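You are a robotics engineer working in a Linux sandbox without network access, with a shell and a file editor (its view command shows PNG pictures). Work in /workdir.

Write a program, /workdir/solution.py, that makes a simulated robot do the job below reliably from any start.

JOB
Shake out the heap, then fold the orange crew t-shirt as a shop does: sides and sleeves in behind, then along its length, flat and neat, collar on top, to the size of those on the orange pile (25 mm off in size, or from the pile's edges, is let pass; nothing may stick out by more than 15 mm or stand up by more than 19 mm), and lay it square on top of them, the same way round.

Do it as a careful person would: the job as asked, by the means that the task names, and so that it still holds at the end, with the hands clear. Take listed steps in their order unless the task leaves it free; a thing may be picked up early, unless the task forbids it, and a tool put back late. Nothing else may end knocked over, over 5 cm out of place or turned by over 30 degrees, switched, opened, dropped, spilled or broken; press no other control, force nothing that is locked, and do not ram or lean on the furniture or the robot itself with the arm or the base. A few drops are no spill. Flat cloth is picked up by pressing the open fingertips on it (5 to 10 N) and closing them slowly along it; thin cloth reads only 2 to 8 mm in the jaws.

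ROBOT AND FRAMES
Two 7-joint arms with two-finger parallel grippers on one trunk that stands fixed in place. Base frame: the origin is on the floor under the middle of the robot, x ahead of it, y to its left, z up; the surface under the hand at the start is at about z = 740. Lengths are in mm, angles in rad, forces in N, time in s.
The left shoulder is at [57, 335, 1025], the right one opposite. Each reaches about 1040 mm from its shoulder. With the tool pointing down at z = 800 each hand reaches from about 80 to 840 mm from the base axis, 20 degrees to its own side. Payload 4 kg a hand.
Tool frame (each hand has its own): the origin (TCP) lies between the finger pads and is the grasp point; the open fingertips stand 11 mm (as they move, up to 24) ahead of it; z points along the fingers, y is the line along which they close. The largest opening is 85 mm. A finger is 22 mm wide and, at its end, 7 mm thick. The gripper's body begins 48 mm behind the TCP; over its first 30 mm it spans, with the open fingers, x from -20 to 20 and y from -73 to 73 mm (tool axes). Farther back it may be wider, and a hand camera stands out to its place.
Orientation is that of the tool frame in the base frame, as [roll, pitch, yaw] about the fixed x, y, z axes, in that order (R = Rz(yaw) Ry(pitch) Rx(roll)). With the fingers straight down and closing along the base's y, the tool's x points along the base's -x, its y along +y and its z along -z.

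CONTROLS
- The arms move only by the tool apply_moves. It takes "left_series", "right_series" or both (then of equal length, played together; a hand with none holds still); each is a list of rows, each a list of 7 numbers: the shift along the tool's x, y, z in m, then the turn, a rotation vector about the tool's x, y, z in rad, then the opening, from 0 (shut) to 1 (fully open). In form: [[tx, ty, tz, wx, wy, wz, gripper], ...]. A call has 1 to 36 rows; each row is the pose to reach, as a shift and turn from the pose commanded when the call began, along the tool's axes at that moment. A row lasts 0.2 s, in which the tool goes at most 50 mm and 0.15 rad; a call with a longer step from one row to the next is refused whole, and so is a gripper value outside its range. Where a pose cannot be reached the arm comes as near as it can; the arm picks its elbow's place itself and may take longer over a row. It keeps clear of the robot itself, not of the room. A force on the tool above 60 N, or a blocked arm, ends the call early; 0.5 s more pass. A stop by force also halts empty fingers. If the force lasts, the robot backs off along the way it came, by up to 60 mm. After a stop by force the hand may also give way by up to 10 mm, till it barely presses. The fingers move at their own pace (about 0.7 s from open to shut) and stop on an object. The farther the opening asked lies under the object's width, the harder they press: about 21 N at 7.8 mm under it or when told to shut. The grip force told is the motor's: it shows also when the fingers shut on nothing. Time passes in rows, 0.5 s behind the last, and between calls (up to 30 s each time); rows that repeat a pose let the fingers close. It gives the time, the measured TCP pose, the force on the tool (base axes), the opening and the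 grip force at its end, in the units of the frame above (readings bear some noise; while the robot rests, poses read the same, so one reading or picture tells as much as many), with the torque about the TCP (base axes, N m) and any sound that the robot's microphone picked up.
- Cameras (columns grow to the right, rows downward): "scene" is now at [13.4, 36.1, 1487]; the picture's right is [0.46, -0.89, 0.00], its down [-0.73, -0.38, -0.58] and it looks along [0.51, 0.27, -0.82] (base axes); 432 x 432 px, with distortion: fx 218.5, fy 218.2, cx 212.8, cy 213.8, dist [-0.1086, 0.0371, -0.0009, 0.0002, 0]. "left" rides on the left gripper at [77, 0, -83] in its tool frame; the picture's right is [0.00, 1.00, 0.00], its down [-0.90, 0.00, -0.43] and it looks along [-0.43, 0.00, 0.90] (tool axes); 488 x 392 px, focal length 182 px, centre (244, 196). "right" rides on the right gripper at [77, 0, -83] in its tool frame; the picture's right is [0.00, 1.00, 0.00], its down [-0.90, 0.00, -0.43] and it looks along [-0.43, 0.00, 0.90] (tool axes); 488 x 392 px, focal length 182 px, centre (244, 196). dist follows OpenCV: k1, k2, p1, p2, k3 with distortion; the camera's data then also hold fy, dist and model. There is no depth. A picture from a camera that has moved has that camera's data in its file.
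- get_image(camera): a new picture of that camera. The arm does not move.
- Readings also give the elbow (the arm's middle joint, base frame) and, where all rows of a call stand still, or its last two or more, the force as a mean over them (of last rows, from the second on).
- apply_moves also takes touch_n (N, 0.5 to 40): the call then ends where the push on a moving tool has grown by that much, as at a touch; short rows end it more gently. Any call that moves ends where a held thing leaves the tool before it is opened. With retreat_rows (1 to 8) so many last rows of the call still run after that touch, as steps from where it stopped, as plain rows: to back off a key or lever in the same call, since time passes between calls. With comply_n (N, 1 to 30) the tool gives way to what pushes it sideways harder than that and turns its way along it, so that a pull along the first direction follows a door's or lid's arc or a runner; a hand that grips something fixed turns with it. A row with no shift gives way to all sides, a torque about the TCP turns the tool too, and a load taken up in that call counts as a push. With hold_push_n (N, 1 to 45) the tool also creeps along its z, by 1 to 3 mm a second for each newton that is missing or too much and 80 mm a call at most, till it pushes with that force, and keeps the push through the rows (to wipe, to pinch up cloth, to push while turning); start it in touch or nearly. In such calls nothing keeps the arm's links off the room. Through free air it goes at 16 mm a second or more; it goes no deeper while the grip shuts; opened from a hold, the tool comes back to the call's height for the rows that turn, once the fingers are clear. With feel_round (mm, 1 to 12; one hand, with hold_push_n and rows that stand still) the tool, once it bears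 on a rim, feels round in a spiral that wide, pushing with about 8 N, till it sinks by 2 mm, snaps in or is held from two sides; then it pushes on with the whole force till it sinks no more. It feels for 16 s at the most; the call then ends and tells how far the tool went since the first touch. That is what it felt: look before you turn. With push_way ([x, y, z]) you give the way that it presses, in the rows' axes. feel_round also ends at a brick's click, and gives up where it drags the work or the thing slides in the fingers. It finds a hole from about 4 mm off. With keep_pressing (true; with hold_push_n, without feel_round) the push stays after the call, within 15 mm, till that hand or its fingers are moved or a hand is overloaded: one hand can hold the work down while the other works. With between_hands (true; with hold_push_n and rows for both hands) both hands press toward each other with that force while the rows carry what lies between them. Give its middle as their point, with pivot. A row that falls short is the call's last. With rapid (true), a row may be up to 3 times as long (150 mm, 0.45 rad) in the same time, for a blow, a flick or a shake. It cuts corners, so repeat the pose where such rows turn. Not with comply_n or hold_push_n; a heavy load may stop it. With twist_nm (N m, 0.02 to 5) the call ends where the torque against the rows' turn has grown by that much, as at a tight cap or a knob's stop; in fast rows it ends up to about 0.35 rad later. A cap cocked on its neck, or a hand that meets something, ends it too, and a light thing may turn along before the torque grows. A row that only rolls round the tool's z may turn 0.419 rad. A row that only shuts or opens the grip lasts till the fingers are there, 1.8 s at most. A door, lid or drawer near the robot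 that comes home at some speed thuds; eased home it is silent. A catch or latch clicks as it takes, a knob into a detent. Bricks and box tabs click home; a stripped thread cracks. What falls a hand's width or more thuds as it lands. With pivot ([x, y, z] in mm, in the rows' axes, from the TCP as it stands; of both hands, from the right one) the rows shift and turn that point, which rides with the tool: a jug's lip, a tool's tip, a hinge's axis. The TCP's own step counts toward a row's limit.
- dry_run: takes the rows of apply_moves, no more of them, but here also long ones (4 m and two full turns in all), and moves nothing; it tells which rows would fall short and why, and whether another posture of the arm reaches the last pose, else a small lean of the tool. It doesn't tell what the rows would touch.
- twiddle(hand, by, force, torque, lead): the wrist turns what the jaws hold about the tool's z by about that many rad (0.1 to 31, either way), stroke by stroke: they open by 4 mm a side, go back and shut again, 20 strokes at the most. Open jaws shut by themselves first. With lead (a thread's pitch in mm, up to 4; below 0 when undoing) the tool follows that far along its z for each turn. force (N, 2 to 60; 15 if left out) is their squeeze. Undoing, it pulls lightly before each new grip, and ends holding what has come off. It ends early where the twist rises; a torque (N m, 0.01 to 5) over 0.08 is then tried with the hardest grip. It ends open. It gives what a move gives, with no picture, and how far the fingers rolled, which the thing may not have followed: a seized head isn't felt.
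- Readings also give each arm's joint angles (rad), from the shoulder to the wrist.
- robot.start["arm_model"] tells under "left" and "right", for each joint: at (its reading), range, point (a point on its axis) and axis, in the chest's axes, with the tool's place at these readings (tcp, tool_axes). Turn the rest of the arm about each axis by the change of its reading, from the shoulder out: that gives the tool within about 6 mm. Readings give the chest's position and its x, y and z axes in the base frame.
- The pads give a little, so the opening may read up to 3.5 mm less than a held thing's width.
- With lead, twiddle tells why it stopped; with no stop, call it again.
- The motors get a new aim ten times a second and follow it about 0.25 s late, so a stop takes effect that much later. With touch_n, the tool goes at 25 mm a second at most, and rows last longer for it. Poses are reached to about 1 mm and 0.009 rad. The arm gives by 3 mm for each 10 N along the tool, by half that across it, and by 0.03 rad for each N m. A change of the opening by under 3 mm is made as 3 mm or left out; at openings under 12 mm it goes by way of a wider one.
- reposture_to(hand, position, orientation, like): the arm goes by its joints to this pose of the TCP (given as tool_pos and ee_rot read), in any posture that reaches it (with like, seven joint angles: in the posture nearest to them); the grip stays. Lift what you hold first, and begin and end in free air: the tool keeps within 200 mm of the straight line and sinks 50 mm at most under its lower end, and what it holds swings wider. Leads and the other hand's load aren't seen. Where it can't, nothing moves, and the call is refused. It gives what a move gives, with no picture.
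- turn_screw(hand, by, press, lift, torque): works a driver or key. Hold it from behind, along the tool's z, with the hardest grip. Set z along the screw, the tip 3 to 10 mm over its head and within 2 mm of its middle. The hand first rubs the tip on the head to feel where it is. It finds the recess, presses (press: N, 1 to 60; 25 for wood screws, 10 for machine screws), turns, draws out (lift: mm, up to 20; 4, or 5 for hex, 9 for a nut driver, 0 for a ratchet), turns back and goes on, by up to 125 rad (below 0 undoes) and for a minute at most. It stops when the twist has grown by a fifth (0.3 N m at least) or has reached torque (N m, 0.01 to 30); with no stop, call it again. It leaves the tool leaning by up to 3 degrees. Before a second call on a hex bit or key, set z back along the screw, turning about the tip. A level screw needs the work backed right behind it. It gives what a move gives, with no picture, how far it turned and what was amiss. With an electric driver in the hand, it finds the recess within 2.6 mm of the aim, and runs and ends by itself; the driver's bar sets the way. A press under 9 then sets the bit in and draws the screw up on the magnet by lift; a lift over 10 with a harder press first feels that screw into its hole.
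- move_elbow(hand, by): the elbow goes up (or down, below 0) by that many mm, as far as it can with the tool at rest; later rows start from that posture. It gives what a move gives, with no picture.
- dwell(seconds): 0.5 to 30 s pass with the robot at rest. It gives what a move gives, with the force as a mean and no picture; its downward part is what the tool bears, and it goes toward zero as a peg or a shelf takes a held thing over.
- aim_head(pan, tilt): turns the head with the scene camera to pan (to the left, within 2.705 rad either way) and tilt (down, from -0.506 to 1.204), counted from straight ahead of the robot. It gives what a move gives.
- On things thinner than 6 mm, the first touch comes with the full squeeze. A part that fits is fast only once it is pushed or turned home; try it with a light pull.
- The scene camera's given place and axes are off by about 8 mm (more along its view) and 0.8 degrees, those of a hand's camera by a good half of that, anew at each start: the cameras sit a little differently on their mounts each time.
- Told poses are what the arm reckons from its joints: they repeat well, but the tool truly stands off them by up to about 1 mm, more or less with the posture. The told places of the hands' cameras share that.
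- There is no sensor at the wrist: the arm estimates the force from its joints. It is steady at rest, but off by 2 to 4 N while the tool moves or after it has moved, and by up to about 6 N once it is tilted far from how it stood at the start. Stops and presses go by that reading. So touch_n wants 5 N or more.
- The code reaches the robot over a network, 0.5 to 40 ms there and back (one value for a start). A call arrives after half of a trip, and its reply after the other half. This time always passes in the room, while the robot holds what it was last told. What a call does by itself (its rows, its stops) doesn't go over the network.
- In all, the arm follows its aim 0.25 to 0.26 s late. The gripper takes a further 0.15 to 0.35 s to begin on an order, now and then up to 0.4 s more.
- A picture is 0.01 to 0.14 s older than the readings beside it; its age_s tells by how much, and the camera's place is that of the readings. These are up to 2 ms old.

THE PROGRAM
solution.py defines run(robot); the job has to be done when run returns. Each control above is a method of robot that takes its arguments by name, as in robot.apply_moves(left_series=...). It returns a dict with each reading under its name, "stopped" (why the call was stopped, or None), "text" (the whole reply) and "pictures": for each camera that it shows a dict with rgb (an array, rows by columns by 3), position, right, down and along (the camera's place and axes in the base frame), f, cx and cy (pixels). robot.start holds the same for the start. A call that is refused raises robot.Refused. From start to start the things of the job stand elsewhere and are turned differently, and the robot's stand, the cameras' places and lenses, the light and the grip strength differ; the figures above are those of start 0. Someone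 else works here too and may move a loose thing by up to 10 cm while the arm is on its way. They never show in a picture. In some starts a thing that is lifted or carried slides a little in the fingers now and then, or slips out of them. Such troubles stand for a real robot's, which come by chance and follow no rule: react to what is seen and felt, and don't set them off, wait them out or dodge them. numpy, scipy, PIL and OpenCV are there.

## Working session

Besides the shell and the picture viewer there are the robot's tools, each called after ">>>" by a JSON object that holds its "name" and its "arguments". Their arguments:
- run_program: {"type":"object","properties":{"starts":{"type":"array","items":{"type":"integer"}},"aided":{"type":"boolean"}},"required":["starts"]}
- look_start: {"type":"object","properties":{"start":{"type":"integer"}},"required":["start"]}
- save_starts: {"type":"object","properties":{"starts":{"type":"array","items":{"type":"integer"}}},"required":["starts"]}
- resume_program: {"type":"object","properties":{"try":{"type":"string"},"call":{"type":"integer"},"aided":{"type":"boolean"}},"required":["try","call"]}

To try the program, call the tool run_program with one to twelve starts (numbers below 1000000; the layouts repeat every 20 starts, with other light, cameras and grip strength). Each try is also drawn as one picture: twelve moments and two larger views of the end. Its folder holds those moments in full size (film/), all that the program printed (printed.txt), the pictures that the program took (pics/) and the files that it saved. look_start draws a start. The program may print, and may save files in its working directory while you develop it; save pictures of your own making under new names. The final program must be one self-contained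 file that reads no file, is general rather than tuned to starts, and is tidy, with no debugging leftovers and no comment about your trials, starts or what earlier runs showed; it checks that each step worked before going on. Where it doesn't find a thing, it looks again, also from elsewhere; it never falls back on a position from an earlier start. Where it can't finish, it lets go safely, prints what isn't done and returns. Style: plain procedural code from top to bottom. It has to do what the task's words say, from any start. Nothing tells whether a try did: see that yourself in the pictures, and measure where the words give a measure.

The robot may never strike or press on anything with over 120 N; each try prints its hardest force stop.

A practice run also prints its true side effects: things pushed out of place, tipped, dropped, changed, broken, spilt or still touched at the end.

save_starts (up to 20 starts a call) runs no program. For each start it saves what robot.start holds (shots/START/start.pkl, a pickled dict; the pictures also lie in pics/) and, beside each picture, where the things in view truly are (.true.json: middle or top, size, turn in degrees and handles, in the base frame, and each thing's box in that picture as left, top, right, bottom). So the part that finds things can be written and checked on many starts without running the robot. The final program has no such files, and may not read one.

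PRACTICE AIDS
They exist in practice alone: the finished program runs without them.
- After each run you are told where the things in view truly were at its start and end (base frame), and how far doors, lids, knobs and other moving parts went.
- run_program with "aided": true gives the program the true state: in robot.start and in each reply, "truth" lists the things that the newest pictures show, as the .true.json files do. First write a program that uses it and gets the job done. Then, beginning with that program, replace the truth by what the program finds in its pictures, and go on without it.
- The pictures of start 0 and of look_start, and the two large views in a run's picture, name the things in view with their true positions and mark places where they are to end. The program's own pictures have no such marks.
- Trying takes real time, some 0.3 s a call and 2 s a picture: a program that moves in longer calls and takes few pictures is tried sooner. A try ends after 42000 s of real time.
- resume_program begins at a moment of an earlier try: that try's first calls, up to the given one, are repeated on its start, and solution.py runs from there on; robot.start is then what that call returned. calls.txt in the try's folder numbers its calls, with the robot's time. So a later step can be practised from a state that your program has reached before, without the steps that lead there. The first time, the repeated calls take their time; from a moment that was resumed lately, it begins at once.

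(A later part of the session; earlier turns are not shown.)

View /workdir/view/f23.png

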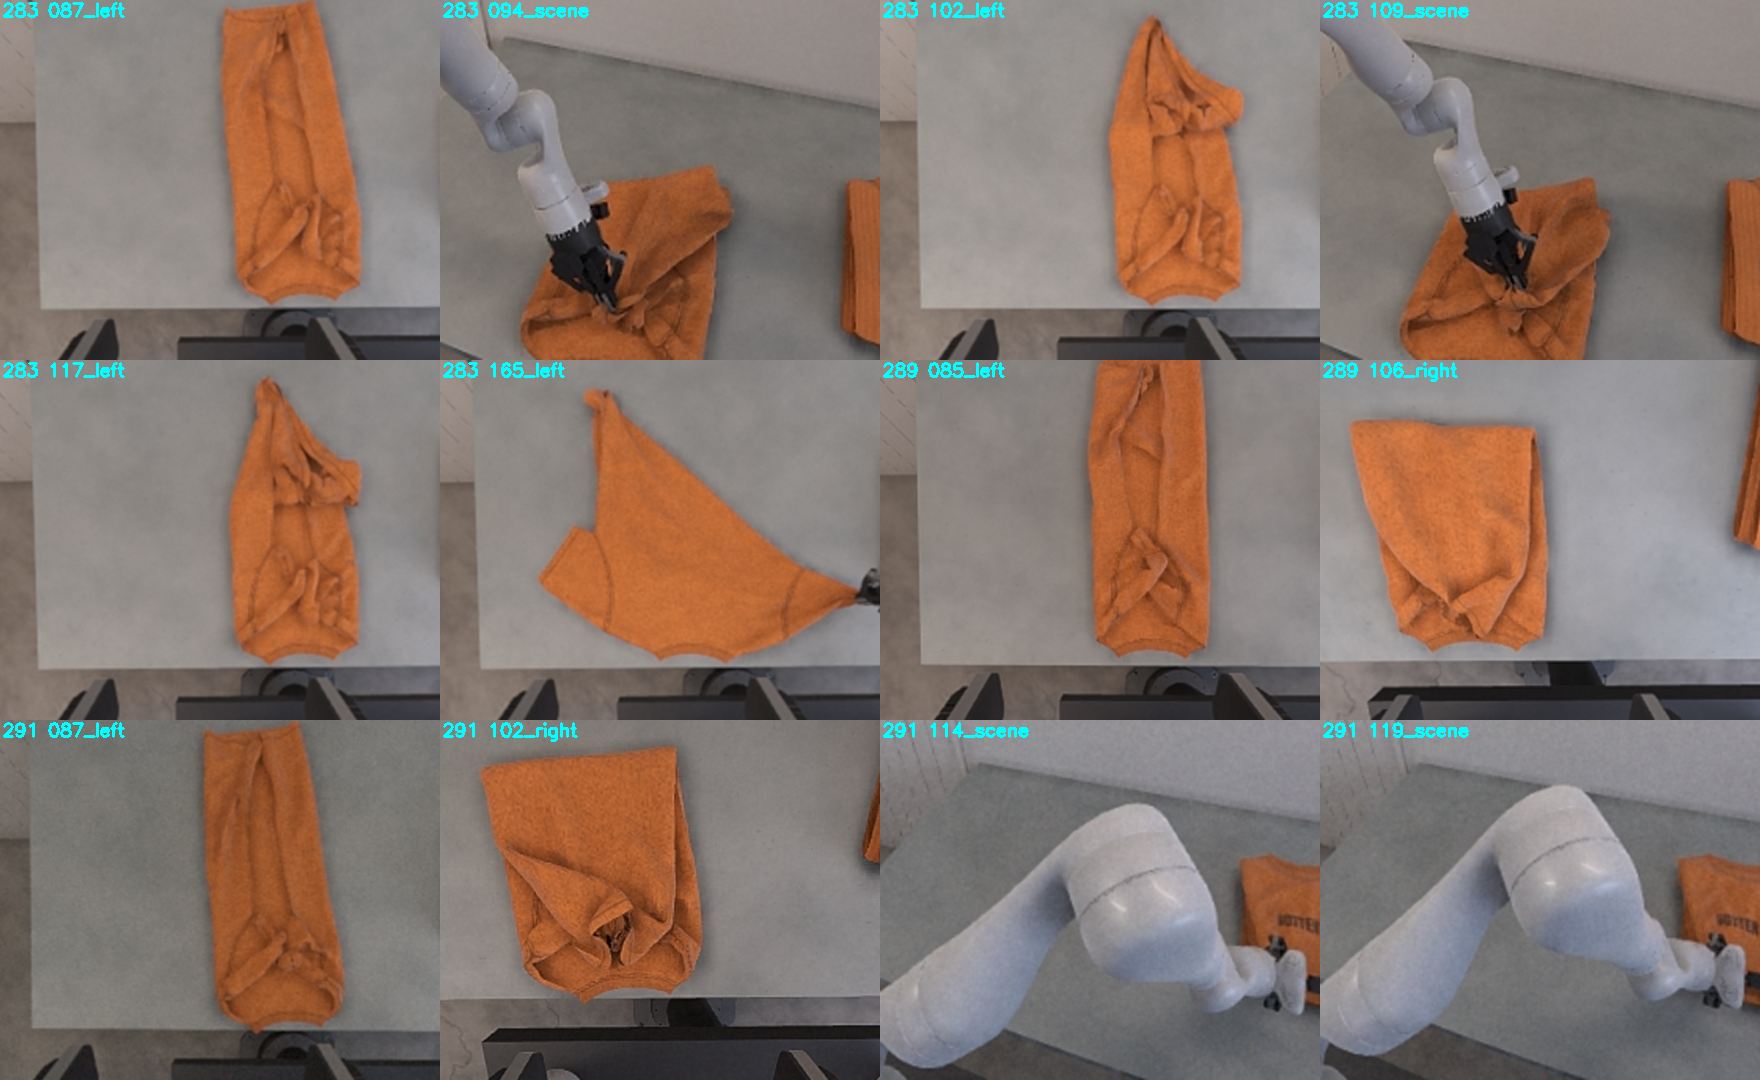

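View /workdir/view/g23.png

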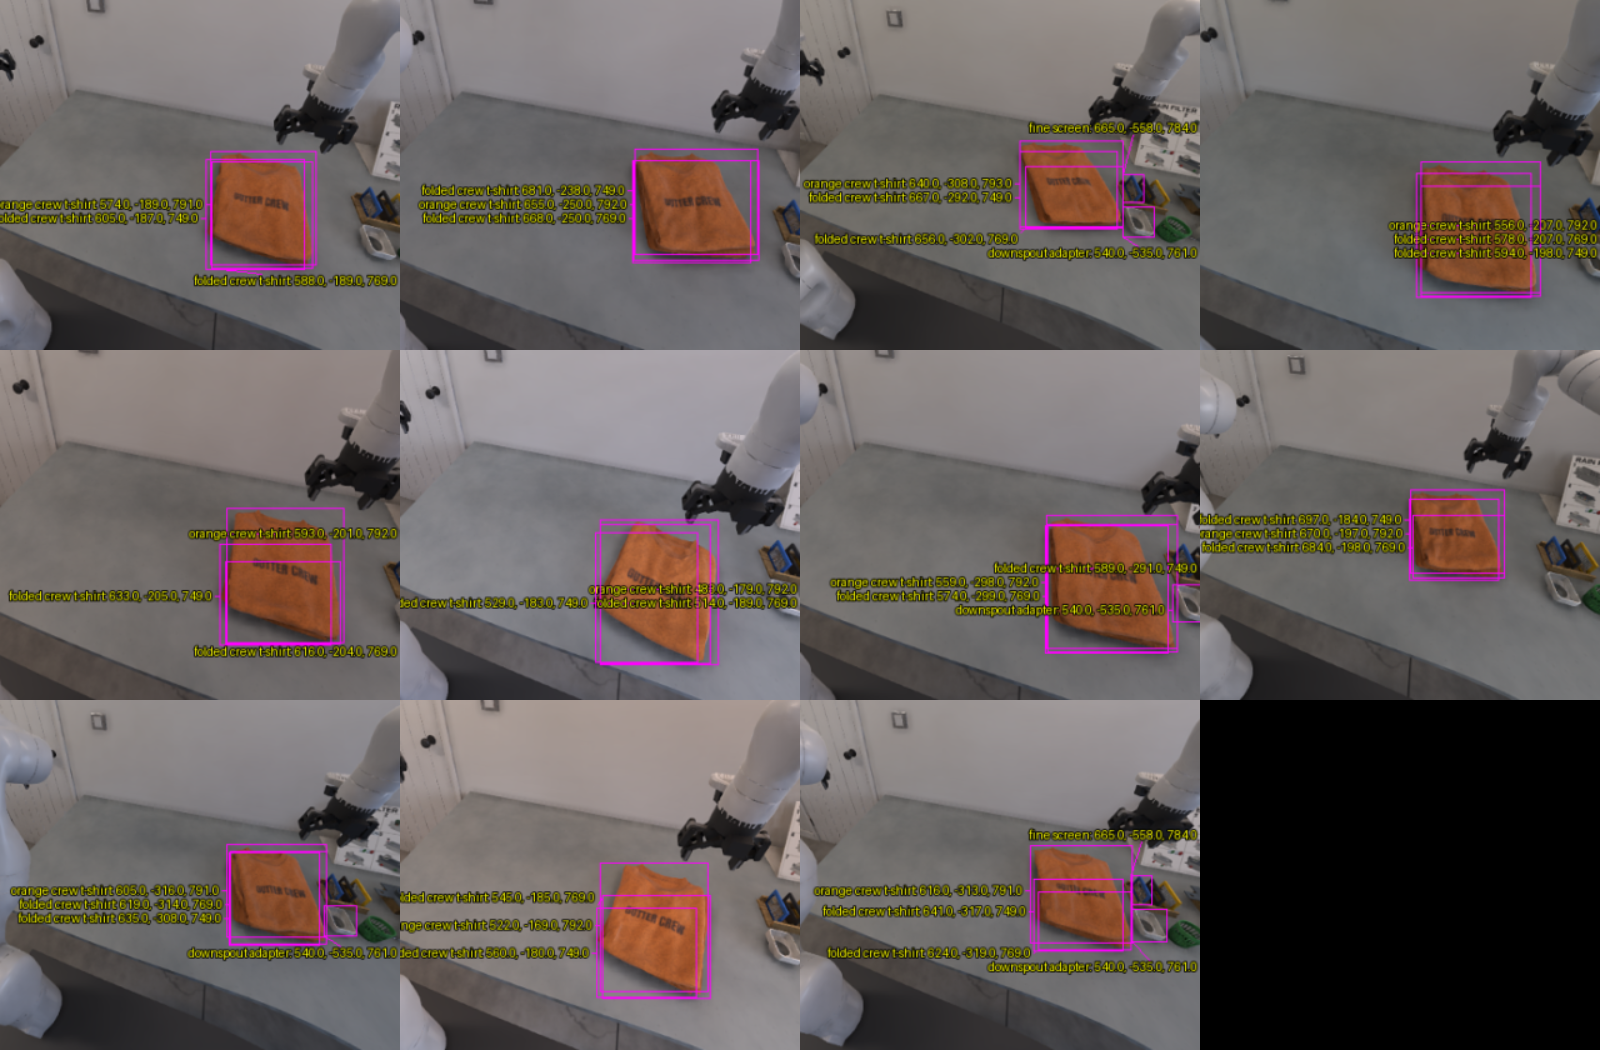

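```bash
cd /workdir; cmp solution.py runs/023_start291/solution.py && echo same as tried; grep -nE "DEV|truth|open\(|MOCK|os\.|pickle" solution.py; grep -l "left the tool\|slipped" runs/023_*/printed.txt runs/022_*/printed.txt; wc -l solution.py
```

```text
same as tried
runs/022_start272/printed.txt
1346 solution.py
```

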